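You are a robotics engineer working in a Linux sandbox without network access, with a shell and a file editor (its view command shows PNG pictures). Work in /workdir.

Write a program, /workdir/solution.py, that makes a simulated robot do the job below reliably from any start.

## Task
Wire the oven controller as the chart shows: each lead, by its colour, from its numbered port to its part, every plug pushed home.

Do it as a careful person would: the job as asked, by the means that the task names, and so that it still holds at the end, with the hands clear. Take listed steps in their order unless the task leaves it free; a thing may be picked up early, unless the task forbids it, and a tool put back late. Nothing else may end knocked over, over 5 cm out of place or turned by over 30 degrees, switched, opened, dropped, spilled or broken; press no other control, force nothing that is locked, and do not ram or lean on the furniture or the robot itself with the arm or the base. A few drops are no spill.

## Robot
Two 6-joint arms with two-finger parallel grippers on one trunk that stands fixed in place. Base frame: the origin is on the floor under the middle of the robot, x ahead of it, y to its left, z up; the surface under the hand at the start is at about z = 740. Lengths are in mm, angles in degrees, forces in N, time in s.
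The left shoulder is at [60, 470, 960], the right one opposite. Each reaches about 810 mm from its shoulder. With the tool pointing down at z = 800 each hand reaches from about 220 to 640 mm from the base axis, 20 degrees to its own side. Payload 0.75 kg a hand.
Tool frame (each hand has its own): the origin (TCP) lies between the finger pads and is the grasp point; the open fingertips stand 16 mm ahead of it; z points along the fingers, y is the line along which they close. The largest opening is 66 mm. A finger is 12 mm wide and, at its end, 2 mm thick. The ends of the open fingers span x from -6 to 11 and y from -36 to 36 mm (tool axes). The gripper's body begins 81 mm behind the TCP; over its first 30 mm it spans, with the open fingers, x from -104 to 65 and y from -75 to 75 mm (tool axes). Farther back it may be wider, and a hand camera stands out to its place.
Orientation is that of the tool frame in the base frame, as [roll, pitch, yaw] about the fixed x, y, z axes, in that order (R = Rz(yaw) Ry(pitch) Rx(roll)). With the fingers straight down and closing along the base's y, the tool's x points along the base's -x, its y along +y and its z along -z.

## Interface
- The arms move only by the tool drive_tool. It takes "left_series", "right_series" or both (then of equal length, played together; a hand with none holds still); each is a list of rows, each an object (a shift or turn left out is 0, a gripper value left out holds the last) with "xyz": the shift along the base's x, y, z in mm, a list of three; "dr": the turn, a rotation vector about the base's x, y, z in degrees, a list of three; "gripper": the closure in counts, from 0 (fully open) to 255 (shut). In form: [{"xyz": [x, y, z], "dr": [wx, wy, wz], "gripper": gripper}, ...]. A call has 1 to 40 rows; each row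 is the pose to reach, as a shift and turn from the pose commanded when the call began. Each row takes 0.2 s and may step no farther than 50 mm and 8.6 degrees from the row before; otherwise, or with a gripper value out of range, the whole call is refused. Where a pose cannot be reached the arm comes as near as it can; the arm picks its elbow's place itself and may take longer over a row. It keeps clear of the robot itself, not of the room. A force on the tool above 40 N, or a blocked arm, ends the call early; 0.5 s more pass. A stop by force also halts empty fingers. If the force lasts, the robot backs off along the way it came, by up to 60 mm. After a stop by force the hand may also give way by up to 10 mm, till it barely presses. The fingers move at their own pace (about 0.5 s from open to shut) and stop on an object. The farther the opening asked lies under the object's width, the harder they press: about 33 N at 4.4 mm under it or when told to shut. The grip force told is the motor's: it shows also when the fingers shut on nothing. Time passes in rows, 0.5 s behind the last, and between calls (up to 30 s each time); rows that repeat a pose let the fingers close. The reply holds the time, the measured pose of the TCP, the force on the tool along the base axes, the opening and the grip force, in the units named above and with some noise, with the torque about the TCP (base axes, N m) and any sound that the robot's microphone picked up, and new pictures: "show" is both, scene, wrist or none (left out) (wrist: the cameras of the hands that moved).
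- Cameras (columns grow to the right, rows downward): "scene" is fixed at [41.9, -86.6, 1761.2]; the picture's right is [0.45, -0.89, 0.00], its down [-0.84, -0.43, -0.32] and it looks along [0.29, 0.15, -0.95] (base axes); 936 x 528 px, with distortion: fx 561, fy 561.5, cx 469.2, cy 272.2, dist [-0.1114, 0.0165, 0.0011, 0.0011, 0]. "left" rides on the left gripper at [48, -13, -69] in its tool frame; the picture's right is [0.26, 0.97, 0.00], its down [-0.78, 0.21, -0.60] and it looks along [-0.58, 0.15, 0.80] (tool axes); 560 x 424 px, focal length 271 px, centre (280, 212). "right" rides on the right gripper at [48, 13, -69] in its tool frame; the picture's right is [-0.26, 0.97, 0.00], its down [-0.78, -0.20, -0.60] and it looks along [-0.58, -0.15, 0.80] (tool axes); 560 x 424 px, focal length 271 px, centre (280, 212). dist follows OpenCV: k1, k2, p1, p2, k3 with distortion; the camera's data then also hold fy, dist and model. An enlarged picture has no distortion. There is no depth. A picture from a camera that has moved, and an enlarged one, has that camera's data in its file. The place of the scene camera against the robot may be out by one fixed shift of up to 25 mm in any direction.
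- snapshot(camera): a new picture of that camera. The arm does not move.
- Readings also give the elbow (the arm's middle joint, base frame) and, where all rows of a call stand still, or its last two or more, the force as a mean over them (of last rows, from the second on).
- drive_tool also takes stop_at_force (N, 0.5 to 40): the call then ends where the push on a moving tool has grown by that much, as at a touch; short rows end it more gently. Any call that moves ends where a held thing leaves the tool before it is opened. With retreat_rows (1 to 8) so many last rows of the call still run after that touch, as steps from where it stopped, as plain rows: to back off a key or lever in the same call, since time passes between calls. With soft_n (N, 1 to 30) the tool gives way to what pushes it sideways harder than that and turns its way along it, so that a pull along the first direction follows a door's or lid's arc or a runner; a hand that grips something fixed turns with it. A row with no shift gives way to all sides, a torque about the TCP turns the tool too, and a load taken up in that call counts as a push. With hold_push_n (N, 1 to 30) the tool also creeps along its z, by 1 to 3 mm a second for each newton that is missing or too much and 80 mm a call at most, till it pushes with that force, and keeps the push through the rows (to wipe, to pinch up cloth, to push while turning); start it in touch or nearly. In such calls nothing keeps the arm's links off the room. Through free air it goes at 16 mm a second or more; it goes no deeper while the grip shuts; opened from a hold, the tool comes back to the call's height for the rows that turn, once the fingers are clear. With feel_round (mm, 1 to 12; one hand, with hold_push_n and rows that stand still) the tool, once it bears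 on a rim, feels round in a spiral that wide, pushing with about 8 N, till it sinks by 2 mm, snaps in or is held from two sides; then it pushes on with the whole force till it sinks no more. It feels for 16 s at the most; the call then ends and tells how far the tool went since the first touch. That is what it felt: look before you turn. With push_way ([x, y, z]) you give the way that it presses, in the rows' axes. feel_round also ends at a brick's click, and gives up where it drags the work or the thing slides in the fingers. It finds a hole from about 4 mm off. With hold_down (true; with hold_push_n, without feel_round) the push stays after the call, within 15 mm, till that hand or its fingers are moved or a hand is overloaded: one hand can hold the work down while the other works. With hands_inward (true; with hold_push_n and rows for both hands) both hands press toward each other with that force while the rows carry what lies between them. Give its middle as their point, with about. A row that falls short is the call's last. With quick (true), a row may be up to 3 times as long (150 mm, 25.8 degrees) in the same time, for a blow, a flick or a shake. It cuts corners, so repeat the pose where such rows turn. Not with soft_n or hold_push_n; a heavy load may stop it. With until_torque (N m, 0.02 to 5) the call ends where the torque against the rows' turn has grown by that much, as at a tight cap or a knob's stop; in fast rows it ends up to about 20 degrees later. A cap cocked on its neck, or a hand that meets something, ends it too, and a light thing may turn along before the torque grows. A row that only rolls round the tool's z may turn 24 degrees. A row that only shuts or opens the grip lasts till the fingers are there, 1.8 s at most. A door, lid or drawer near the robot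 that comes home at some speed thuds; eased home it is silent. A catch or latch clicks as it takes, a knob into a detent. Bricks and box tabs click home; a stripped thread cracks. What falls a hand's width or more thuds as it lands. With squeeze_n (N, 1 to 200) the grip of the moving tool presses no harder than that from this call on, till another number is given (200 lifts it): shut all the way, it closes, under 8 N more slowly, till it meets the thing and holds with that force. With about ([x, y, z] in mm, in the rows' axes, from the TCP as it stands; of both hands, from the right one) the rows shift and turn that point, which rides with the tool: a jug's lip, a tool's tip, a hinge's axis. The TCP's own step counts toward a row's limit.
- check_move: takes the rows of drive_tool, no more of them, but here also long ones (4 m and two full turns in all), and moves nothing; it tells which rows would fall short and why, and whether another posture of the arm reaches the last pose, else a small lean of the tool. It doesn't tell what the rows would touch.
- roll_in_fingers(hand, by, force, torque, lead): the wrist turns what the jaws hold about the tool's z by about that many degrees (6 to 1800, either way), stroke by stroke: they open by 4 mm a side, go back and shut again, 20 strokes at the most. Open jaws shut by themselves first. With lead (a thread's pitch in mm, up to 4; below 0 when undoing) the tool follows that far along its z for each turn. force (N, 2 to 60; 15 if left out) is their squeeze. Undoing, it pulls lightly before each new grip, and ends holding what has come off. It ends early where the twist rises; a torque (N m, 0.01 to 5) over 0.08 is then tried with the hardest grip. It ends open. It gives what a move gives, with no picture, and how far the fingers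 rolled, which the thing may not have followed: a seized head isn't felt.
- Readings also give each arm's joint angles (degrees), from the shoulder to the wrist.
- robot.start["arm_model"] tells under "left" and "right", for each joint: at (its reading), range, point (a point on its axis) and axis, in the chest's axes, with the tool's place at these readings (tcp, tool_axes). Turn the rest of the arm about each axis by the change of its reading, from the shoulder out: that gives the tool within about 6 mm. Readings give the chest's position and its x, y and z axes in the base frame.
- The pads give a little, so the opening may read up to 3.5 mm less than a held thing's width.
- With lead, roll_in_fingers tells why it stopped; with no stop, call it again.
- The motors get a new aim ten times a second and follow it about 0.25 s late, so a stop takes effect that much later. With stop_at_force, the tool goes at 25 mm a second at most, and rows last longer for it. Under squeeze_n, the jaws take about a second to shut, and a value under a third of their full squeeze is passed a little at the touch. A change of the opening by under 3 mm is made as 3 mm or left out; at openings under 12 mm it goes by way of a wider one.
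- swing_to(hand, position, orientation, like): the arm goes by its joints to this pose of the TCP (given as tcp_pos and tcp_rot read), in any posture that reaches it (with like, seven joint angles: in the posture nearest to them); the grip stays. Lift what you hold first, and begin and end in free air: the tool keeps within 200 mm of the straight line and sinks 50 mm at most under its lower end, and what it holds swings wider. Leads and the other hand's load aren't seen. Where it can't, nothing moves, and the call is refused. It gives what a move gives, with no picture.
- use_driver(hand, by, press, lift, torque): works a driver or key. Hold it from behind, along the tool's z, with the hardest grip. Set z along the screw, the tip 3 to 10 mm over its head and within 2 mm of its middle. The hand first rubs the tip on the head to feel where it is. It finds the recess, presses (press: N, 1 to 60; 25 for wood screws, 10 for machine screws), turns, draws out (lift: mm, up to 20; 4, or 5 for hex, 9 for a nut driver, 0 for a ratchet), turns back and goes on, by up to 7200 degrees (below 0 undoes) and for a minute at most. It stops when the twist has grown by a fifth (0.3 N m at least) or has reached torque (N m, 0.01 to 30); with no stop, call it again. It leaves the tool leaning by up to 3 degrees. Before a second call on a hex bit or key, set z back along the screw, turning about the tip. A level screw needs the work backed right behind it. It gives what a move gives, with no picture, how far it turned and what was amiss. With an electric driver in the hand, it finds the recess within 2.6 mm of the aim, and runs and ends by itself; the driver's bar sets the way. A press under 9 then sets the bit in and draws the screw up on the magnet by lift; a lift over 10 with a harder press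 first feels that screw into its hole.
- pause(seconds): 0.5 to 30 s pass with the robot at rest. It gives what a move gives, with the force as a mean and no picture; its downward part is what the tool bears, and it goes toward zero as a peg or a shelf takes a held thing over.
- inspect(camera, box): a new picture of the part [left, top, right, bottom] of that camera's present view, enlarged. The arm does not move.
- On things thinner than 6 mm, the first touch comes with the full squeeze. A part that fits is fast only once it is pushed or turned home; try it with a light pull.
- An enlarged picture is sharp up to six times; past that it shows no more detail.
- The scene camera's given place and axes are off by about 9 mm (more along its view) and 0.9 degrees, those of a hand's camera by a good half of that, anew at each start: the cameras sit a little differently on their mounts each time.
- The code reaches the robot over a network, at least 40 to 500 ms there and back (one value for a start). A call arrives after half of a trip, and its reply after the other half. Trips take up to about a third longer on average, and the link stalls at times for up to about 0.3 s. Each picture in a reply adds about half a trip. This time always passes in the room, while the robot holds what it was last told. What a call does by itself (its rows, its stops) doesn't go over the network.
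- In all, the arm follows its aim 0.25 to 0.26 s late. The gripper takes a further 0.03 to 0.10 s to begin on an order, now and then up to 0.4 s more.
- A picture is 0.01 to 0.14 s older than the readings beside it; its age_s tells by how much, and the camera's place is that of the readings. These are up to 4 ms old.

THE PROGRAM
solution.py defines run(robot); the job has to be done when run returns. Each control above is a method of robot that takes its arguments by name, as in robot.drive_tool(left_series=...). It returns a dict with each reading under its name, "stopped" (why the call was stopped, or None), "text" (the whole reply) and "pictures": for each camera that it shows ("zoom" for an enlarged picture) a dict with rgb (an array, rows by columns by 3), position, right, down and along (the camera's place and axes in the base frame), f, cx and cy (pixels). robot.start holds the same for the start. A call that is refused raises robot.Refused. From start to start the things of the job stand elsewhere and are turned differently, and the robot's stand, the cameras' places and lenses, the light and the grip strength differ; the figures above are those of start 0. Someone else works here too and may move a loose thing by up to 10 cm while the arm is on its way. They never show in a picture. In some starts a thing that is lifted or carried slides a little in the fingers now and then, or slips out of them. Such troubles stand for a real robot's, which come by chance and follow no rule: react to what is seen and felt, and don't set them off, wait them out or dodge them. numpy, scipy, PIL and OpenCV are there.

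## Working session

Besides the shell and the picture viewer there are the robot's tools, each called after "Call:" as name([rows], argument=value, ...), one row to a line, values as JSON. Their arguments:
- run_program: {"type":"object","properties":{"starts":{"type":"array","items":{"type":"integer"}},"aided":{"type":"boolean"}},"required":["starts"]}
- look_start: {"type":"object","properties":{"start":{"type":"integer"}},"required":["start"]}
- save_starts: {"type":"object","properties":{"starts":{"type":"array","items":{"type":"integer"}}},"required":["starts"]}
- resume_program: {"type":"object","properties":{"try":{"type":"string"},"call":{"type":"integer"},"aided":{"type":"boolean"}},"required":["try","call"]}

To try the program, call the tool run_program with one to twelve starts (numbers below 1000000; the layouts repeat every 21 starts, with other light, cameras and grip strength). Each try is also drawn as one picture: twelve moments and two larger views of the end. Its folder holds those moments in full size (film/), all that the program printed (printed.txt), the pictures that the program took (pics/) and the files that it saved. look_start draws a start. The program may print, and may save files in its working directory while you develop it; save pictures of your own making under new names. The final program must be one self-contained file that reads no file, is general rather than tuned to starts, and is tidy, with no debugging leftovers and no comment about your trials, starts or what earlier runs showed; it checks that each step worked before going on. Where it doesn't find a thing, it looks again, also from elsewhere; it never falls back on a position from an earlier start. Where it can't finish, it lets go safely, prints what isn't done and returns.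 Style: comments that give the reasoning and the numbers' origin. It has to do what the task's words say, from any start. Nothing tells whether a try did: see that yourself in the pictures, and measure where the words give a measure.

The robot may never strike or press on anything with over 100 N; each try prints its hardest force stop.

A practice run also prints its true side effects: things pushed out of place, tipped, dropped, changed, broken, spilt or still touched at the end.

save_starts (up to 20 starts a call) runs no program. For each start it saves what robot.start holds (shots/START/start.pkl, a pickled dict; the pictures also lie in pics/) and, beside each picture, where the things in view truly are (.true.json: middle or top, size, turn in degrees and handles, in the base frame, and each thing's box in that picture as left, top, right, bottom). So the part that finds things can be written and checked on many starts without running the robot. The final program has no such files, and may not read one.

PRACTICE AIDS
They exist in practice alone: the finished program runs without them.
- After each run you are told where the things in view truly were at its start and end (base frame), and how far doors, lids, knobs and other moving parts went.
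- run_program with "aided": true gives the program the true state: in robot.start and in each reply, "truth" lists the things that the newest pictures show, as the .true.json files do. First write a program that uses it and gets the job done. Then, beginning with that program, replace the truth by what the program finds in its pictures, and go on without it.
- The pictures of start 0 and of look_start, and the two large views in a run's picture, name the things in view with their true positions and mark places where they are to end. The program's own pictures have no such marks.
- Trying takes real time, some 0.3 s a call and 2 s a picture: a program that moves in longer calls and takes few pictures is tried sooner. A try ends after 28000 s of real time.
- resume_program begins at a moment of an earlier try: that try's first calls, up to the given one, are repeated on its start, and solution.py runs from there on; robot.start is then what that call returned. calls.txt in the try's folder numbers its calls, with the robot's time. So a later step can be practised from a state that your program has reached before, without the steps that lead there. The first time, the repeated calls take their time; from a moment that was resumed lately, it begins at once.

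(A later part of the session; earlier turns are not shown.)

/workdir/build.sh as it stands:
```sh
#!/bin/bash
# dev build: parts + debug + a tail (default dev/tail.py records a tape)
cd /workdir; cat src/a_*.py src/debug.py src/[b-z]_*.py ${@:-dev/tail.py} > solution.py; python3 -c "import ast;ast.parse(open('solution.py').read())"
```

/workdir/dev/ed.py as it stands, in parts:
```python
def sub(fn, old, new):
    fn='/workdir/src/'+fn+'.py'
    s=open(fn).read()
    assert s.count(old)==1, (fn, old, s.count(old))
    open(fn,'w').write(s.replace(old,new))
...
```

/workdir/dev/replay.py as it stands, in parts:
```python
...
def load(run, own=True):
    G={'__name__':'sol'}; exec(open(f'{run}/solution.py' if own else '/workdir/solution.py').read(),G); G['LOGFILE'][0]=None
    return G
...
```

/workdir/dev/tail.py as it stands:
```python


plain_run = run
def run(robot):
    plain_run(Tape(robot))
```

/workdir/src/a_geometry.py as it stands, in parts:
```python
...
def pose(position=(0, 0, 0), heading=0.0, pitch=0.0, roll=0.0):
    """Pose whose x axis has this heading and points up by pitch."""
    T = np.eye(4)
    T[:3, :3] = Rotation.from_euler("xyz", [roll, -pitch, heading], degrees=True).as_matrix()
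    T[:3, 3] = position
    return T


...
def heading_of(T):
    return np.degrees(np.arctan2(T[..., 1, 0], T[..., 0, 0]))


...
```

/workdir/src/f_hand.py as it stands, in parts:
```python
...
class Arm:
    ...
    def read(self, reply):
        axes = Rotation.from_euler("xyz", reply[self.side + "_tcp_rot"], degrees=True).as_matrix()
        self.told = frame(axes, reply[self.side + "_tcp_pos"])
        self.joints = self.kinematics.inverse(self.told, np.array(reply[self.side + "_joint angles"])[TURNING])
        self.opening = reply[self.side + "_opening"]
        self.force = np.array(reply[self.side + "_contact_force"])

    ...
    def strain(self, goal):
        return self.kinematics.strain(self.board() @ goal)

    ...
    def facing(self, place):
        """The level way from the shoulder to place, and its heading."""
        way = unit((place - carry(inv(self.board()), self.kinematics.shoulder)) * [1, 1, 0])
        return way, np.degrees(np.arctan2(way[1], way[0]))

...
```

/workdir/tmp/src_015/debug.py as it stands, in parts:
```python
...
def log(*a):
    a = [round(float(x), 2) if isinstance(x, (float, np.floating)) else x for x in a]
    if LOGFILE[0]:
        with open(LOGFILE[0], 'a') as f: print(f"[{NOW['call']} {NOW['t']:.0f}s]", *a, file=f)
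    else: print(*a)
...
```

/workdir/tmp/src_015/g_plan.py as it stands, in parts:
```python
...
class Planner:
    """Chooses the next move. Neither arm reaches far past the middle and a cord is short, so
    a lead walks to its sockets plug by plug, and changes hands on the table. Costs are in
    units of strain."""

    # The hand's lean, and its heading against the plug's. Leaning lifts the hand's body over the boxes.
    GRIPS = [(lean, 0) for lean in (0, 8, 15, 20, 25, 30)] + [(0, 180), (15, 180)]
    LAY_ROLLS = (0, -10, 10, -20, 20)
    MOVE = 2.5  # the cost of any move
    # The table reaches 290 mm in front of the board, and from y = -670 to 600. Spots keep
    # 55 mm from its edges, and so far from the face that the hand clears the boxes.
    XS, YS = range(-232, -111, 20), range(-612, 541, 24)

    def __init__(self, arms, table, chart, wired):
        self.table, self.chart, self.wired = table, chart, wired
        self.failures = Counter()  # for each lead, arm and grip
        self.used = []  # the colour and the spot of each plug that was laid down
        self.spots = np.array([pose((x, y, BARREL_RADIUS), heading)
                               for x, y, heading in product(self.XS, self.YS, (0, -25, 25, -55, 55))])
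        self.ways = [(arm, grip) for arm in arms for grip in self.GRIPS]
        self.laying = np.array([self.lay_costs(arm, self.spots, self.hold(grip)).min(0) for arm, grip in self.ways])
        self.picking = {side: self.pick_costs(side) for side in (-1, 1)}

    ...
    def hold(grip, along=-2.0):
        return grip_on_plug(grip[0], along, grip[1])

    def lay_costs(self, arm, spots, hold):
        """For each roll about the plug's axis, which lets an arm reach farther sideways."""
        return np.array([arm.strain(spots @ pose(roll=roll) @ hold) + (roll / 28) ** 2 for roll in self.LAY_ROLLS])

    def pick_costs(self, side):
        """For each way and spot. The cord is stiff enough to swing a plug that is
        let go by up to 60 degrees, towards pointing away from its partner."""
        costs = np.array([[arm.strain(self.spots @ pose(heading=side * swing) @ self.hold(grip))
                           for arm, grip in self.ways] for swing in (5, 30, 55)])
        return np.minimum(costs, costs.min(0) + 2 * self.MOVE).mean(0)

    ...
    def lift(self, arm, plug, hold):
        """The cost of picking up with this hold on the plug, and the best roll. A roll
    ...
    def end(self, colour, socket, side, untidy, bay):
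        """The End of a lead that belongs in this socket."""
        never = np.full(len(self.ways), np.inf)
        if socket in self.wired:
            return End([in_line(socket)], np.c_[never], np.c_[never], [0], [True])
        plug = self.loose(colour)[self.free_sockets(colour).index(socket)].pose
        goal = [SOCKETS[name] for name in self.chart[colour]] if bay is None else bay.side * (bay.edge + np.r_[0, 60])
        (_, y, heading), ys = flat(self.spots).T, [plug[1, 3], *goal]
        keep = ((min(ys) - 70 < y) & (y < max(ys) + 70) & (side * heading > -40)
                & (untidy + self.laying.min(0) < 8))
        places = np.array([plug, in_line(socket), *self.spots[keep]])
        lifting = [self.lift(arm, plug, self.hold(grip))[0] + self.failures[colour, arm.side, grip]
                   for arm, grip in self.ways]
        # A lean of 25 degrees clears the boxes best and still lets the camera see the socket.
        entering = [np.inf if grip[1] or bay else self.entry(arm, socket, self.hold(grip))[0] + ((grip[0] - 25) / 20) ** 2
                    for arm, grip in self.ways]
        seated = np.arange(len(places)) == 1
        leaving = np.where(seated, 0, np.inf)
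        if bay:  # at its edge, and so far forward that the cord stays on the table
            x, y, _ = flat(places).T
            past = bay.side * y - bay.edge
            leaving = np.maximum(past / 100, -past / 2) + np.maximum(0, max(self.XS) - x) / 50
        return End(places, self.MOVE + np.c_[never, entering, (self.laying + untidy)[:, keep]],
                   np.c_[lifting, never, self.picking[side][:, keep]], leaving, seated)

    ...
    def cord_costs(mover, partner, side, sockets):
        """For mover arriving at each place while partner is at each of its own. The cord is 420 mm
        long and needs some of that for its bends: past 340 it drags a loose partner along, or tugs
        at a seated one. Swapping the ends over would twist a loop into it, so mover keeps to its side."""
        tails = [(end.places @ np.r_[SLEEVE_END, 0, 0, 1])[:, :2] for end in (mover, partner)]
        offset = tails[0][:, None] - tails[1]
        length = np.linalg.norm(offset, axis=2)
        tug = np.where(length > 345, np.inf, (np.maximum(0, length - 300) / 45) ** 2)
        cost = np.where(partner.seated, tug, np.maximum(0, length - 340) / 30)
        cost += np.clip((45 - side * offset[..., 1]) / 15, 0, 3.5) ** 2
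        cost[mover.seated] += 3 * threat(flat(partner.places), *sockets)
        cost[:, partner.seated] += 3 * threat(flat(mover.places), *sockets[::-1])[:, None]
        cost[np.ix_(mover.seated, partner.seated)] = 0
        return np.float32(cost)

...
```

```bash
cd /workdir && cat > dev/t57.py <<'EOF'
# drags: for each lay move, distance to partner & where the partner went (from the program's own sightings)
import re,sys,glob,numpy as np
np.set_printoptions(suppress=True,linewidth=200)
rows=[]
for d in sorted(glob.glob('runs/01[456]_*')):
    L=open(d+'/log.txt').read().split('\n'); plugs=[]; mv=None; pend=[]
    for l in L:
        if '] plugs' in l:
            plugs=[(c,np.array(v.split(),float)) for c,v in re.findall(r'([a-z])\[([^\]]*)\]',l.split('] plugs')[1])]
        if 'MOVE' in l:
            a=re.findall(r'\[([^\]]*)\]',l)[1:]; mv=(l.split()[3],[np.array(x.split(),float) for x in a],l,list(plugs))
            for p in pend[:]:
                if p['c']==mv[0]: p['after']=[q for c,q in plugs if c==mv[0][0]]
        if 'at grasp' in l:
            for p in pend[:]:
                if p['c']==mv[0]: pend.remove(p); rows.append(p)
            if len(mv[1])==2:
                oth=[q for c,q in mv[3] if c==mv[0][0] and np.linalg.norm(q[:2]-mv[1][0][:2])>3]
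                pend.append(dict(c=mv[0],run=d[5:],call=l.split()[0],src=mv[1][0],spot=mv[1][1],oth=oth[:1],rev=', 180)' in mv[2]))
tail=lambda p:p[:2]-24*np.array([np.cos(np.radians(p[2])),np.sin(np.radians(p[2]))])
out=[]
for p in rows:
    A=p.get('after') or []
    if not A: continue
    me=min(A,key=lambda q:np.linalg.norm(q[:2]-p['spot'][:2])); rest=[q for q in A if q is not me]
    ln=np.linalg.norm(tail(p['spot'])-tail(p['oth'][0])) if p['oth'] else -1
    sw=(me[2]-p['spot'][2]+180)%360-180
    out.append((ln,p,me,rest,sw))
print(len(out))
for ln,p,me,rest,sw in sorted(out,key=lambda o:-o[0]):
    if ln>340 or abs(sw)>75 or me[0]<-235 or (rest and rest[0][0]<-235):
        print(p['run'],p['call'],p['c'],'R' if p['rev'] else '','len %.0f'%ln,'spot',p['spot'].round(),'->',me,'partner',p['oth'][0] if p['oth'] else None,'->',rest[0] if rest else None)
EOF
python3 dev/t57.py
```

```text
389
015_start27 [496 yellow  len 509 spot [-212.   12.   25.] -> [-214.    9.   40.] partner [-113. -513.  -43.] -> [-182. -314.  -51.]
016_start32 [544 yellow  len 491 spot [-212.  -12.  -25.] -> [-213.  -12.  -14.] partner [-110. -496.  -37.] -> [-222. -213.  -55.]
014_start6 [672 green  len 476 spot [-168.   60.  -25.] -> [ -74. -336.  -47.] partner [-165. -421.  -38.] -> [-165. -421.  -38.]
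014_start6 [704 green  len 476 spot [-168.   60.  -25.] -> [ -86. -318.  -55.] partner [-165. -421.  -38.] -> [-165. -404.  -72.]
014_start6 [638 green  len 466 spot [-168.   60.    0.] -> [ -60. -351.  -35.] partner [-165. -421.  -38.] -> [-165. -421.  -38.]
015_start21 [724 green  len 460 spot [-232.  -60.   25.] -> [-230.  -61.   49.] partner [-109. -519.  -13.] -> [-164. -385.  -58.]
016_start34 [637 green  len 453 spot [-232. -156.   25.] -> [-232. -157.   25.] partner [-114. -613.  -22.] -> [-205. -400.  -41.]
015_start26 [465 yellow R len 453 spot [-212.  -12.  -25.] -> [-211.   -8.   26.] partner [-113. -458.  -37.] -> [-150. -351.  -47.]
015_start30 [608 green  len 453 spot [-232. -156.   25.] -> [-228. -154.   28.] partner [-111. -614.  -30.] -> [-201. -410.  -46.]
014_start6 [736 green R len 452 spot [-168.   60.  -25.] -> [-180.   68.  -33.] partner [-165. -404.  -72.] -> [-189. -301.  -79.]
016_start34 [348 red  len 446 spot [-232.  -84.   25.] -> [-237.  -83.   14.] partner [-111.  341.   14.] -> [-244.   81.   47.]
016_start25 [613 green  len 443 spot [-192.   84.    0.] -> [-193.   82.   24.] partner [-191. -347.   29.] -> [-216. -272.  -77.]
015_start31 [444 yellow  len 442 spot [-232.  -84.  -25.] -> [-239.  -83.  -19.] partner [-111. -504.  -12.] -> [-132. -381.  -57.]
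014_start9 [787 red  len 441 spot [-200.  -68.   55.] -> [-81. 276.   8.] partner [-66. 335.  -2.] -> [-77. 324.  14.]
016_start36 [461 yellow  len 440 spot [-232.  -84.  -25.] -> [-233.  -82.  -18.] partner [-111. -512.  -43.] -> [-278. -228.  -38.]
015_start24 [694 green  len 437 spot [-232.  -60.   25.] -> [-234.  -63.   44.] partner [-156. -499. -158.] -> [-221. -322. -146.]
014_start10 [274 red  len 434 spot [-200.  -52.    0.] -> [-203.  -51.  -29.] partner [-71. 357. -13.] -> [-171.  247.   60.]
014_start2 [131 green  len 431 spot [-200.   44.    0.] -> [-170.  131.  100.] partner [-131. -393.  -30.] -> [-161. -285.  -81.]
014_start9 [819 red  len 421 spot [-200.  -68.   55.] -> [-200.  -79.  -43.] partner [-77. 324.  14.] -> [-79. 313.  59.]
016_start40 [629 white  len 418 spot [-212. -108.   25.] -> [-216.   20.   92.] partner [-109.  301.   37.] -> [-168. -420.  -69.]
014_start10 [415 green  len 416 spot [-200.   44.    0.] -> [-204.   43.    4.] partner [-133. -355.   28.] -> [-205. -143.  -39.]
015_start27 [378 red  len 414 spot [-212.  -36.    0.] -> [-217.  -38.   -4.] partner [-45. 327. -35.] -> [-185.  124.   25.]
016_start40 [664 green  len 409 spot [-112. -540.   25.] -> [-113. -544.   22.] partner [-137. -162.  -58.] -> [-150. -152.   51.]
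016_start39 [791 yellow  len 404 spot [-232.  -84.  -25.] -> [-227.  -87. -158.] partner [-226. -501.  -78.] -> [-204. -265.  176.]
014_start6 [433 red  len 402 spot [-184.  -36.    0.] -> [-185.  -37.   -7.] partner [-45. 326. -34.] -> [-148.  152.   37.]
016_start39 [92 yellow  len 397 spot [-112. -516.  -25.] -> [-113. -512.  -51.] partner [ -89. -121.  -28.] -> [ -83. -130.   51.]
016_start33 [409 red  len 393 spot [-212.  -36.    0.] -> [-213.  -34.   -3.] partner [-124.  350.    7.] -> [-208.  157.   39.]
016_start39 [653 red  len 388 spot [-232.  -36.   25.] -> [-233.  -37.   19.] partner [-127.  335.   19.] -> [-239.  114.   40.]
014_start8 [574 green  len 384 spot [-184.   60.    0.] -> [ -38. -195.  -54.] partner [ -55. -316.  -43.] -> [ -55. -316.  -44.]
015_start23 [384 red  len 384 spot [-232.  -36.    0.] -> [-233.  -37.   -7.] partner [-111.  338.   25.] -> [-218.  143.   31.]
016_start40 [858 green  len 382 spot [-212. -156.   55.] -> [-206. -176.  115.] partner [-120. -537.   27.] -> [-155. -465.   19.]
016_start33 [578 yellow  len 382 spot [-152.   84.   25.] -> [-159.   86.    5.] partner [-135. -329.  -69.] -> [-134. -318.  -81.]
015_start24 [353 white  len 380 spot [-112. -108.    0.] -> [-108. -110.  -39.] partner [-107.  273.    2.] -> [-116.  236.   68.]
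015_start21 [421 white  len 379 spot [-112. -108.    0.] -> [-117. -116.  -51.] partner [-106.  277.   14.] -> [-110.  275.   74.]
016_start36 [61 yellow  len 379 spot [-112. -468.   25.] -> [-105. -464.  -27.] partner [-93. -93.  16.] -> [-106. -154.   64.]
014_start5 [522 red  len 374 spot [-120. -100.  -25.] -> [-118. -101.  -49.] partner [-66. 281.   1.] -> [-71. 253.  69.]
016_start36 [319 red  len 373 spot [-232.  -36.   25.] -> [-235.  -37.   19.] partner [-142.  312.  -11.] -> [-236.  117.   39.]
014_start5 [404 green  len 372 spot [-184.   60.    0.] -> [-204.  -10.  -55.] partner [ -74. -312.  -54.] -> [-106. -181.  -41.]
014_start8 [464 red  len 370 spot [-200.  -68.  -25.] -> [-206.  -63.  -58.] partner [-142.  305.   -7.] -> [-144.  281.   61.]
016_start39 [76 yellow  len 369 spot [-112. -468.   25.] -> [-109. -456.  -36.] partner [ -89. -121.  -28.] -> [ -89. -121.  -28.]
016_start22 [414 red  len 368 spot [-232.  -84.   25.] -> [-234.  -84.   21.] partner [-107.  263.   29.] -> [-233.   51.   32.]
016_start33 [748 green  len 367 spot [-172.   84.   25.] -> [-168.   84.   14.] partner [-168. -316.  -77.] -> [-189. -114.  -91.]
016_start35 [269 yellow  len 367 spot [-232.  -12.  -25.] -> [-228.  -13.   21.] partner [-110. -350.   -3.] -> [-114. -339.  -49.]
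016_start25 [386 red  len 366 spot [-212.  -36.    0.] -> [-217.  -28.  -64.] partner [-41. 272. -34.] -> [-72. 232.  33.]
015_start29 [395 red R len 365 spot [-232.  -36.   25.] -> [-226.  -32.  -16.] partner [-142.  305.   -7.] -> [-175.  235.   49.]
016_start28 [553 yellow  len 365 spot [-212.   12.   25.] -> [-213.   10.   54.] partner [-189. -372.  -24.] -> [-192. -325.  -96.]
015_start27 [91 yellow  len 365 spot [-112. -516.  -25.] -> [-113. -514.  -40.] partner [ -92. -134.   19.] -> [-101. -175.   62.]
016_start22 [795 green  len 363 spot [-112.  108.   25.] -> [-135.   96.   -4.] partner [-236. -275.  -97.] -> [-233. -112.  -93.]
016_start38 [765 yellow  len 361 spot [-212.  -12.  -25.] -> [-212.  -13.  -23.] partner [-100. -363.  -62.] -> [-115. -327.  -45.]
015_start23 [566 yellow  len 359 spot [-232.  -12.  -25.] -> [-233.  -13.   15.] partner [-182. -345.   30.] -> [-163. -349.  -45.]
016_start38 [93 yellow R len 359 spot [-112. -492.   25.] -> [-111. -486.   51.] partner [ -43. -155.  -12.] -> [ -40. -149.   76.]
014_start2 [537 red  len 357 spot [-184.   -4.   55.] -> [-182.   -5.   20.] partner [-111.  338.   25.] -> [-183.  184.   58.]
015_start31 [586 yellow R len 357 spot [-152.  228.    0.] -> [-144.  226.   44.] partner [-236. -136.  -40.] -> [-236. -136.  -40.]
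016_start34 [486 yellow  len 353 spot [-232. -132.   25.] -> [-234. -141.   66.] partner [-118. -490.  -39.] -> [-131. -471.  -54.]
016_start40 [1110 red  len 352 spot [-232.  -84.   25.] -> [-239.  -80.  -38.] partner [-127.  230.  -29.] -> [-138.  205.   51.]
016_start32 [697 green  len 352 spot [-232.  -36.   25.] -> [-230.  -38.   50.] partner [-192. -393.    7.] -> [-188. -379.  -56.]
015_start21 [303 yellow  len 352 spot [-112.   12.    0.] -> [-119.   15.   40.] partner [-111. -348.  -20.] -> [-113. -330.  -73.]
015_start31 [209 white  len 350 spot [-212. -132.  -25.] -> [-213. -133.  -64.] partner [-74. 192. -21.] -> [-80. 173.  45.]
016_start32 [430 red  len 350 spot [-112.  -60.   25.] -> [-112.  -53.  -24.] partner [-79. 290.  28.] -> [-118.  218.   61.]
016_start40 [896 green  len 349 spot [-232.   84.    0.] -> [-241.   84.   47.] partner [-221. -255.   23.] -> [-286. -121.  -12.]
015_start26 [355 red  len 348 spot [-212.  -36.    0.] -> [-216.  -25.  -53.] partner [-66. 280.   1.] -> [-99. 238.  37.]
015_start30 [259 white  len 348 spot [-212. -132.    0.] -> [-207. -129.  -46.] partner [-115.  203.    3.] -> [-128.  174.   49.]
016_start25 [404 red R len 347 spot [-212. -108.  -25.] -> [-209. -113.  -60.] partner [-72. 232.  33.] -> [-86. 212.  52.]
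016_start36 [650 green  len 346 spot [-232.  -60.    0.] -> [-232.  -60.   31.] partner [-171. -394.   16.] -> [-189. -349.  -52.]
016_start28 [115 yellow  len 346 spot [-112. -516.    0.] -> [-110. -514.   80.] partner [ -52. -185.  -23.] -> [ -77. -256.   43.]
016_start25 [580 green  len 345 spot [-212. -276.    0.] -> [-206. -291.   49.] partner [-109. -617.  -33.] -> [-133. -580.  -50.]
015_start23 [759 green  len 344 spot [-152.  228.   25.] -> [-172.  170.  -28.] partner [-209. -148.  -80.] -> [-231.   -4. -102.]
016_start28 [425 red  len 344 spot [-192.  -36.   25.] -> [-186.  -39.  -28.] partner [-90. 295.  32.] -> [-117.  245.   49.]
016_start39 [292 white  len 343 spot [-232. -132.    0.] -> [-234. -131.  -48.] partner [-87. 188.  25.] -> [-112.  155.   42.]
015_start26 [27 green  len 343 spot [-112. -588.   25.] -> [-115. -581.  -32.] partner [ -71. -264.  -16.] -> [ -65. -269.   52.]
016_start32 [414 red  len 343 spot [-212.  -36.    0.] -> [-209.  -23.  -55.] partner [-79. 290.  28.] -> [-79. 290.  28.]
015_start23 [715 green  len 343 spot [-232.   84.   25.] -> [-254.   23.  -65.] partner [-187. -286.  -92.] -> [-209. -148.  -80.]
016_start22 [556 yellow  len 343 spot [-232. -156.   25.] -> [-238. -165.   66.] partner [-109. -493.  -16.] -> [-113. -488.  -36.]
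016_start40 [647 green  len 343 spot [-192. -468.   25.] -> [-170. -454.   -5.] partner [-137. -162.  -58.] -> [-137. -162.  -58.]
014_start9 [354 green  len 342 spot [-200.   76.    0.] -> [-200.   84.   53.] partner [-110. -268.  -41.] -> [-122. -257.  -63.]
016_start38 [946 green  len 342 spot [-232.  -60.   25.] -> [-230.  -61.   42.] partner [-189. -397.   30.] -> [-183. -381.  -55.]
015_start26 [373 red R len 342 spot [-212. -108.  -25.] -> [-212. -111.  -57.] partner [-99. 238.  37.] -> [-111.  219.   57.]
015_start27 [713 green  len 341 spot [-192.  228.   25.] -> [-196.  226.   46.] partner [-213. -134.  -29.] -> [-209. -125.  -74.]
015_start29 [27 green  len 341 spot [-112. -588.   25.] -> [-116. -588.  -18.] partner [ -44. -269.  -12.] -> [ -43. -278.   53.]
015_start31 [656 green  len 341 spot [-212. -276.    0.] -> [-214. -290.   51.] partner [-113. -611.  -24.] -> [-132. -577.  -47.]
016_start40 [399 yellow R len 340 spot [-172.  132.    0.] -> [-174.  130.   33.] partner [-220. -197.   20.] -> [-179. -179.  -14.]
016_start35 [583 white R len 340 spot [-112. -252.    0.] -> [-113. -247.  -17.] partner [-224.   55.  -44.] -> [-178.   -4.   14.]
015_start27 [654 green  len 340 spot [-232.  -36.   25.] -> [-231.  -37.   41.] partner [-194. -373.   28.] -> [-187. -357.  -53.]
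016_start22 [756 green  len 336 spot [-232.   84.    0.] -> [-245.   17.  -54.] partner [-236. -275.  -97.] -> [-236. -275.  -97.]
016_start38 [76 yellow R len 335 spot [-112. -468.   25.] -> [-142. -464. -159.] partner [ -43. -155.  -12.] -> [ -43. -155.  -12.]
015_start29 [639 green  len 333 spot [-232.  108.   25.] -> [-251.   42.  -11.] partner [-187. -253.  -87.] -> [-183. -224.  -87.]
016_start35 [919 green  len 332 spot [-132.  228.    0.] -> [-131.  230.    5.] partner [-253.  -80.    4.] -> [-262.  -76.  -49.]
016_start28 [825 green  len 321 spot [-232.  -84.   25.] -> [-243.  -94.   36.] partner [-206. -423.  -22.] -> [-241. -357.  -64.]
015_start31 [355 red  len 314 spot [-232. -108.    0.] -> [-238. -108.  -37.] partner [-189.  203.   -1.] -> [-189.  186.   54.]
016_start35 [475 white  len 313 spot [-232.  -12.    0.] -> [-238.  -12.  -40.] partner [-108.  276.    1.] -> [-105.  270.   25.]
016_start39 [857 yellow R len 309 spot [-192.  132.    0.] -> [-184.  132.   55.] partner [-242. -153.   63.] -> [-245.  -79.  141.]
016_start28 [98 yellow R len 308 spot [-112. -468.   25.] -> [-163. -478. -150.] partner [ -52. -185.  -23.] -> [ -52. -185.  -23.]
014_start8 [673 green  len 298 spot [-200.   60.  -25.] -> [-188.   65.   66.] partner [ -38. -194.  -58.] -> [ -38. -194.  -58.]
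014_start8 [704 green  len 298 spot [-200.   60.  -25.] -> [-196.   68.   63.] partner [ -38. -194.  -58.] -> [ -38. -194.  -58.]
014_start8 [736 green  len 298 spot [-200.   60.  -25.] -> [-192.   66.   62.] partner [ -38. -194.  -58.] -> [ -38. -194.  -58.]
014_start8 [767 green  len 298 spot [-200.   60.  -25.] -> [-193.   65.   56.] partner [ -38. -194.  -58.] -> [ -38. -194.  -58.]
016_start40 [295 yellow  len 295 spot [-232.  -60.    0.] -> [-236.  -58.   41.] partner [-110. -324.   10.] -> [-101. -321.  -28.]
016_start28 [880 green R len 295 spot [-112.  132.    0.] -> [-112.  133.   87.] partner [-188. -157.  -10.] -> [-184. -148.  -73.]
016_start25 [77 yellow R len 270 spot [-112. -468.   25.] -> [-143. -469. -153.] partner [ -85. -206.    7.] -> [ -85. -206.    7.]
016_start39 [434 yellow  len 254 spot [-212. -516.   25.] -> [-226. -501.  -78.] partner [-178. -298.  -67.] -> [-184. -164. -171.]
014_start5 [169 yellow  len 254 spot [-120.   44.   25.] -> [-235.   67.  132.] partner [-108. -218.    5.] -> [ -77. -234.  -17.]
016_start39 [382 yellow  len 206 spot [-112. -492.    0.] -> [-112. -433.  -87.] partner [-173. -313.  -64.] -> [-176. -312.  -64.]
016_start39 [367 yellow  len 199 spot [-112. -516.  -25.] -> [-134. -412. -108.] partner [-171. -333.  -56.] -> [-173. -313.  -64.]
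016_start39 [416 yellow  len 190 spot [-192. -468.   25.] -> [-170. -404.  -79.] partner [-176. -312.  -64.] -> [-178. -298.  -67.]
015_start24 [27 green R len 187 spot [-112. -492.   25.] -> [-156. -499. -159.] partner [ -67. -325.  -11.] -> [ -43. -335.    6.]
016_start39 [511 yellow  len 177 spot [-152. -468.   25.] -> [-226. -501.  -78.] partner [ -72. -337.  -39.] -> [ -66. -333.  -34.]
015_start29 [657 green  len 148 spot [-112.   12.   25.] -> [-96.  40. -28.] partner [-251.   42.  -11.] -> [-253.   44.  -29.]
016_start40 [982 green  len 131 spot [-112.   12.  -25.] -> [-118.   10.   22.] partner [-241.   84.   47.] -> [-242.   83.   54.]
016_start28 [41 green R len 126 spot [-212. -564.  -25.] -> [-267. -538.  168.] partner [ -98. -612.  -45.] -> [ -92. -622.   19.]
016_start39 [837 yellow  len 74 spot [-212. -156.  -25.] -> [-242. -153.   63.] partner [-227.  -87. -158.] -> [-222.  -91. -159.]
016_start40 [366 yellow  len 70 spot [-232. -204.  -25.] -> [-220. -197.   20.] partner [-229. -103.   82.] -> [-238. -123.   62.]
016_start38 [987 green  len 70 spot [-212. -156.  -25.] -> [-213. -157.  -16.] partner [-230.  -61.   42.] -> [-236.  -62.   15.]
016_start38 [122 yellow  len 69 spot [-152. -444.   25.] -> [-162. -305.  -76.] partner [-111. -486.   51.] -> [-197. -304.  150.]
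016_start32 [712 green  len 67 spot [-212. -132.  -25.] -> [-212. -131.  -11.] partner [-230.  -38.   50.] -> [-236.  -33.   25.]
015_start27 [695 green  len 64 spot [-212. -132.  -55.] -> [-213. -134.  -29.] partner [-231.  -37.   41.] -> [-236.  -34.   -0.]
016_start28 [843 green R len 62 spot [-192. -156.  -25.] -> [-188. -157.  -10.] partner [-243.  -94.   36.] -> [-249.  -98.   36.]
016_start35 [901 green  len 59 spot [-232.  -84.  -25.] -> [-253.  -80.    4.] partner [-233.  -10.   11.] -> [-238.  -11.  -21.]
015_start31 [707 green  len 57 spot [-232. -108.    0.] -> [-228. -110.    1.] partner [-232.  -37.   35.] -> [-236.  -40.   22.]
016_start35 [564 white  len 57 spot [-232.   60.    0.] -> [-224.   55.  -44.] partner [-238.  -12.  -40.] -> [-236.   -7.  -54.]
016_start34 [502 yellow  len 56 spot [-232. -228.  -25.] -> [-231. -229.  -16.] partner [-234. -141.   66.] -> [-242. -136.   17.]
016_start22 [572 yellow  len 55 spot [-232. -252.  -25.] -> [-214. -234.   34.] partner [-238. -165.   66.] -> [-240. -172.   73.]
015_start31 [462 yellow  len 47 spot [-232. -132.  -25.] -> [-236. -136.  -40.] partner [-239.  -83.  -19.] -> [-252.  -82.   86.]
016_start22 [42 green  len 43 spot [-112. -564.  -25.] -> [-236. -275.  -97.] partner [-114. -610.  -33.] -> [-172. -197.  -90.]
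016_start39 [1006 yellow R len -1 spot [-112.  156.    0.] -> [-127.  150.   78.] partner None -> None
```

```bash
cd /workdir && cat dev/ed.py; cp -r src tmp/src_016; python3 - <<'EOF'
exec(open('dev/ed.py').read())
sub('f_hand',"return way, np.degrees(np.arctan2(way[1], way[0]))","return way, np.degrees(np.arctan2(way[..., 1], way[..., 0]))")
sub('g_plan',"GRIPS = [(lean, 0) for lean in (0, 8, 15, 20, 25, 30)] + [(0, 180), (15, 180)]","GRIPS = [*product((0, 8, 15, 20, 25, 30), [0]), *product((0, 15), (180, -180))]")
sub('g_plan',"""        self.laying = np.array([self.lay_costs(arm, self.spots, self.hold(grip)).min(0) for arm, grip in self.ways])
""","""        self.laying = self.winding(self.spots) + [self.lay_costs(arm, self.spots, self.hold(grip)).min(0)
                                                  for arm, grip in self.ways]
""")
sub('g_plan',"""    def lay_costs(self, arm, spots, hold):""","""    def winding(self, plugs):
        \"\"\"For each way, infinite for the plugs that it holds only after a whole turn of the wrist.
        Carrying a plug from one side of that limit to the other would twist a loop into its cord.\"\"\"
        turned = [heading_of(plugs) + grip[1] - arm.facing(plugs[..., :3, 3])[1] for arm, grip in self.ways]
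        return np.where(np.abs(turned) > 180, np.inf, 0)

    def lay_costs(self, arm, spots, hold):""")
sub('g_plan',"""        costs = np.array([[arm.strain(self.spots @ pose(heading=side * swing) @ self.hold(grip))
                           for arm, grip in self.ways] for swing in (5, 30, 55)])
""","""        costs = np.array([self.winding(plugs) + [arm.strain(plugs @ self.hold(grip)) for arm, grip in self.ways]
                          for plugs in (self.spots @ pose(heading=side * swing) for swing in (5, 30, 55))])
""")
sub('g_plan',"""        lifting = [self.lift(arm, plug, self.hold(grip))[0] + self.failures[colour, arm.side, grip]
                   for arm, grip in self.ways]
""","""        lifting = self.winding(plug) + [self.lift(arm, plug, self.hold(grip))[0] + self.failures[colour, arm.side, grip]
                                        for arm, grip in self.ways]
""")
sub('g_plan',"""long and needs some of that for its bends: past 340 it drags a loose partner along, or tugs
        at a seated one.""","""long and needs some of that for its bends: past 340 it tugs at a seated partner, or drags a loose
        one along and towards the table's edge.""")
sub('g_plan',"""        cost = np.where(partner.seated, tug, np.maximum(0, length - 340) / 30)
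""","""        cost = np.where(partner.seated, tug, (np.maximum(0, length - 320) / 25) ** 2)
""")
EOF
./build.sh; python3 -c "
import pickle;s=pickle.load(open('shots/0/start.pkl','rb'));print(s['arm_model']['left']['range'])"; (time python3 dev/t20.py 0 1 2 3 4 5 6 7 8 9) 2>&1 | cut -c1-900
```

```text
def sub(fn, old, new):
    fn='/workdir/src/'+fn+'.py'
    s=open(fn).read()
    assert s.count(old)==1, (fn, old, s.count(old))
    open(fn,'w').write(s.replace(old,new))
def between(fn, start, end, new):
    fn='/workdir/src/'+fn+'.py'
    s=open(fn).read()
    assert s.count(start)==1, (fn, start, s.count(start))
    a=s.index(start); b=s.index(end,a+1) if end else len(s)
    open(fn,'w').write(s[:a]+new+s[b:])
[[-175.0, 175.0], [-104.0, 70.0], [0.0, 0.0], [2.0, 178.0], [-175.0, 175.0], [-105.0, 126.0], [-175.0, 175.0]]
0 board [493.  15.]: | *g-335R0>(-112,-516,0) *g-290R0>(-112,-444,0) | *r256L0>(-112,372,-25) *r204L20>(-192,348,0) | *w147L0>(-112,300,0) *w94L8>(-112,252,25) | *y-222R8>(-112,-324,0) *y-174R8>(-112,-252,0) | b-98R25>GAS b-64L30>1 | y-252R15>(-112,12,0) y-324R30>4 y12L25>SONDA | w252L0>(-232,-12,0) w300L0>(-152,84,25) w-12R0>(-112,-252,0) w84R30>5 w-252R20>ALARME | g-444R0>(-212,-204,0) g-516R0>(-112,-252,0) g-204R8>(-192,60,0) g-252R30>(-112,12,25) g60L25>FONTE g12L30>2 | r348L0>(-112,132,0) r372L0>(-112,228,0) r132L15>(-212,-60,-25) r228L30>3 r-60R20>FAISCA 29 moves 5 s
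1 board [541. 121.]: | *g-408R8>(-112,-612,0) *g-358R8>(-112,-564,-25) | *y-237R8>(-112,-492,25) *y-190R8>(-112,-444,0) | *w81L8>(-112,156,-25) *w27L8>(-232,132,25) | b-69L25>1 b-120R30>GAS | w132L30>(-212,-156,0) w156L30>5 w-156R20>ALARME | r218L0>(-212,-60,25) r259L30>3 r-60R30>FAISCA | y-444R8>(-232,-156,55) y-492R0>(-232,-252,-25) y-156L15r>(-232,12,0) y-252L30>4 y12L20>SONDA | g-564R0>(-192,-372,0) g-612R0>(-172,-420,25) g-372R8>(-232,-108,0) g-420R0>(-232,-180,0) g-108L15r>(-112,132,0) g-180L30>2 g132L20>FONTE 26 moves 5 s
2 board [544.  22.]: | *g-394R0>(-112,-612,0) *g-349R0>(-212,-564,-25) | *y-263R15>(-112,-492,25) *y-213R8>(-112,-444,0) | *w124L0>(-112,228,0) *w73L8>(-112,132,0) | b-49L30>1 b-98R25>GAS | w132L25>(-112,-108,0) w228L30>(-112,-12,0) w-108R15r>(-112,-300,0) w-12R30>5 w-300R20>ALARME | r290L0>(-112,180,0) r337L0>(-192,252,0) r180L15>(-232,-60,0) r252L30>3 r-60R20>FAISCA | y-444R0>(-212,-252,0) y-492R0>(-212,-324,0) y-252R0>(-232,-12,-25) y-324R25>4 y-12L25>SONDA | g-564R0>(-212,-300,0) g-612R0>(-192,-372,0) g-300R0>(-232,-36,25) g-372R0>(-232,-108,0) g-36L15r>(-192,228,25) g-108L30>2 g228L20>FONTE 30 moves 6 s
3 board [495.  21.]: | *g-377R8>(-112,-492,25) *g-326R15>(-112,-444,25) | *w182L8>(-112,276,-25) *w146L30>(-112,228,0) | *y-209R8>(-112,-276,25) *y-161R8>(-232,-252,-25) | b-75R25>GAS b-22L25>1 | y-252R0>(-112,12,-25) y-276R30>4 y12L25>SONDA | w228L0>(-232,-36,0) w276L30>(-112,12,0) w-36R15r>(-112,-300,0) w12R30>5 w-300R20>ALARME | r320L0>(-192,204,0) r371L0>(-132,252,0) r204L8>(-212,-60,0) r252L30>3 r-60R20>FAISCA | g-444R0>(-212,-276,0) g-492R0>(-212,-348,0) g-276R0>(-232,-12,0) g-348R0>(-212,-84,-25) g-12L0>(-192,252,0) g-84L20>2 g252L25>FONTE 28 moves 5 s
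4 board [497.  14.]: | *g-384R20>(-112,-612,25) *g-332R20>(-112,-564,0) | *y-259R8>(-112,-492,25) *y-201R8>(-112,-444,25) | *w96L8>(-112,180,-25) *w47L15>(-112,132,0) | b-65L25>1 b-109R25>GAS | w132L20>(-212,-132,-25) w180L30>(-112,-84,-25) w-132R20>ALARME w-84R25>5 | r279L8>(-192,300,25) r235L8>(-212,-36,0) r300L30>3 r-36R20>FAISCA | y-444R0>(-212,-252,0) y-492R0>(-192,-324,-25) y-252R8>(-212,12,0) y-324R30>4 y12L20>SONDA | g-564R0>(-212,-324,0) g-612R0>(-192,-396,0) g-324R0>(-232,-60,25) g-396R0>(-212,-156,-55) g-60L15r>(-112,132,0) g-156L30>2 g132L25>FONTE 28 moves 5 s
5 board [495.  24.]: | *g-311R0>(-112,-588,0) *g-266R0r>(-232,-564,-25) | *y-219R0>(-112,-492,0) *y-168R0>(-112,-444,0) | b-42L30>1 b-94R25>GAS | w114L25>(-212,-132,-25) w164L25>(-112,-36,0) w-36R30>5 w-132R20>ALARME | r227L20>(-192,-36,0) r279L30>3 r-36R20>FAISCA | y-444R0>(-212,-252,0) y-492R0>(-192,-324,-25) y-252R0r>(-212,12,0) y-324R30>4 y12L20>SONDA | g-564R0>(-212,-276,0) g-588R0>(-212,-348,0) g-276R0>(-232,-12,0) g-348R0>(-212,-84,0) g-12L15r>(-132,228,0) g-84L20>2 g228L25>FONTE 25 moves 5 s
7 board [486.  18.]: | *g-356R8>(-112,-588,25) *g-305R8>(-112,-540,0) | *y-230R15>(-112,-468,25) *y-183R8>(-212,-444,-25) | *w147L0>(-152,204,-25) *w101L8>(-112,132,25) | b5R20>GAS b44L25>1 | w132L25>(-192,-132,-25) w204L8>(-112,-12,0) w-12R30>5 w-132R20>ALARME | r252L20>(-192,-36,0) r296L30>3 r-36R20>FAISCA | y-444R15r>(-212,-180,0) y-468R0>(-112,-228,0) y-180R8>(-172,84,0) y-228R30>4 y84L25>SONDA | g-540R0>(-212,-300,0) g-588R0>(-192,-372,0) g-300R0>(-232,-36,25) g-372R15r>(-212,-156,-55) g-36L15r>(-112,132,0) g-156L30>2 g132L25>FONTE 27 moves 5 s
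8 board [538.  22.]: | *g-322R20>(-112,-588,25) *g-271R20>(-232,-564,-25) | *y-219R8>(-112,-492,0) *y-170R8>(-112,-444,-25) | *w120L15>(-112,180,0) *w74L20>(-112,132,0) | b-50R30>GAS b-0L30>1 | w132L30>(-212,-132,-25) w180L30>(-112,-12,0) w-12R30>5 w-132R20>ALARME | r254L8>(-212,-36,0) r305L30>3 r-36R20>FAISCA | y-444R0>(-212,-252,0) y-492R0>(-212,-348,-25) y-252R8>(-232,-12,-25) y-348R30>4 y-12L25>SONDA | g-564R0>(-212,-300,0) g-588R0>(-192,-372,0) g-300R0>(-232,-36,25) g-372R0>(-232,-132,-25) g-36L15r>(-112,132,0) g-132L30>2 g132L20>FONTE 27 moves 5 s
9 board [543. 127.]: | *g-364R0>(-112,-612,0) *g-313R0>(-112,-564,0) | *y-250R8>(-112,-492,25) *y-204R30>(-112,-444,0) | *w85L8>(-112,180,0) *w36L0>(-112,132,25) | b-87L30>(-212,-180,0) b-180R30>GAS b-39L25>1 | w132L30>(-212,-132,0) w180L30>5 w-132R20>ALARME | r277L0>(-192,108,0) r329L0>(-152,180,0) r108L8>(-232,-132,0) r180L30>3 r-132R20>FAISCA | y-444R8>(-232,-156,55) y-492R0>(-232,-252,-25) y-156L15r>(-232,12,0) y-252L30>4 y12L20>SONDA | g-564R0>(-192,-372,0) g-612R0>(-152,-420,0) g-372R8>(-232,-108,0) g-420R0>(-232,-180,-25) g-108L15>(-112,132,0) g-180L25>2 g132L20>FONTE 29 moves 5 s
rss MB 232.234375

real	0m53.790s
user	0m53.852s
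sys	0m0.837s
```

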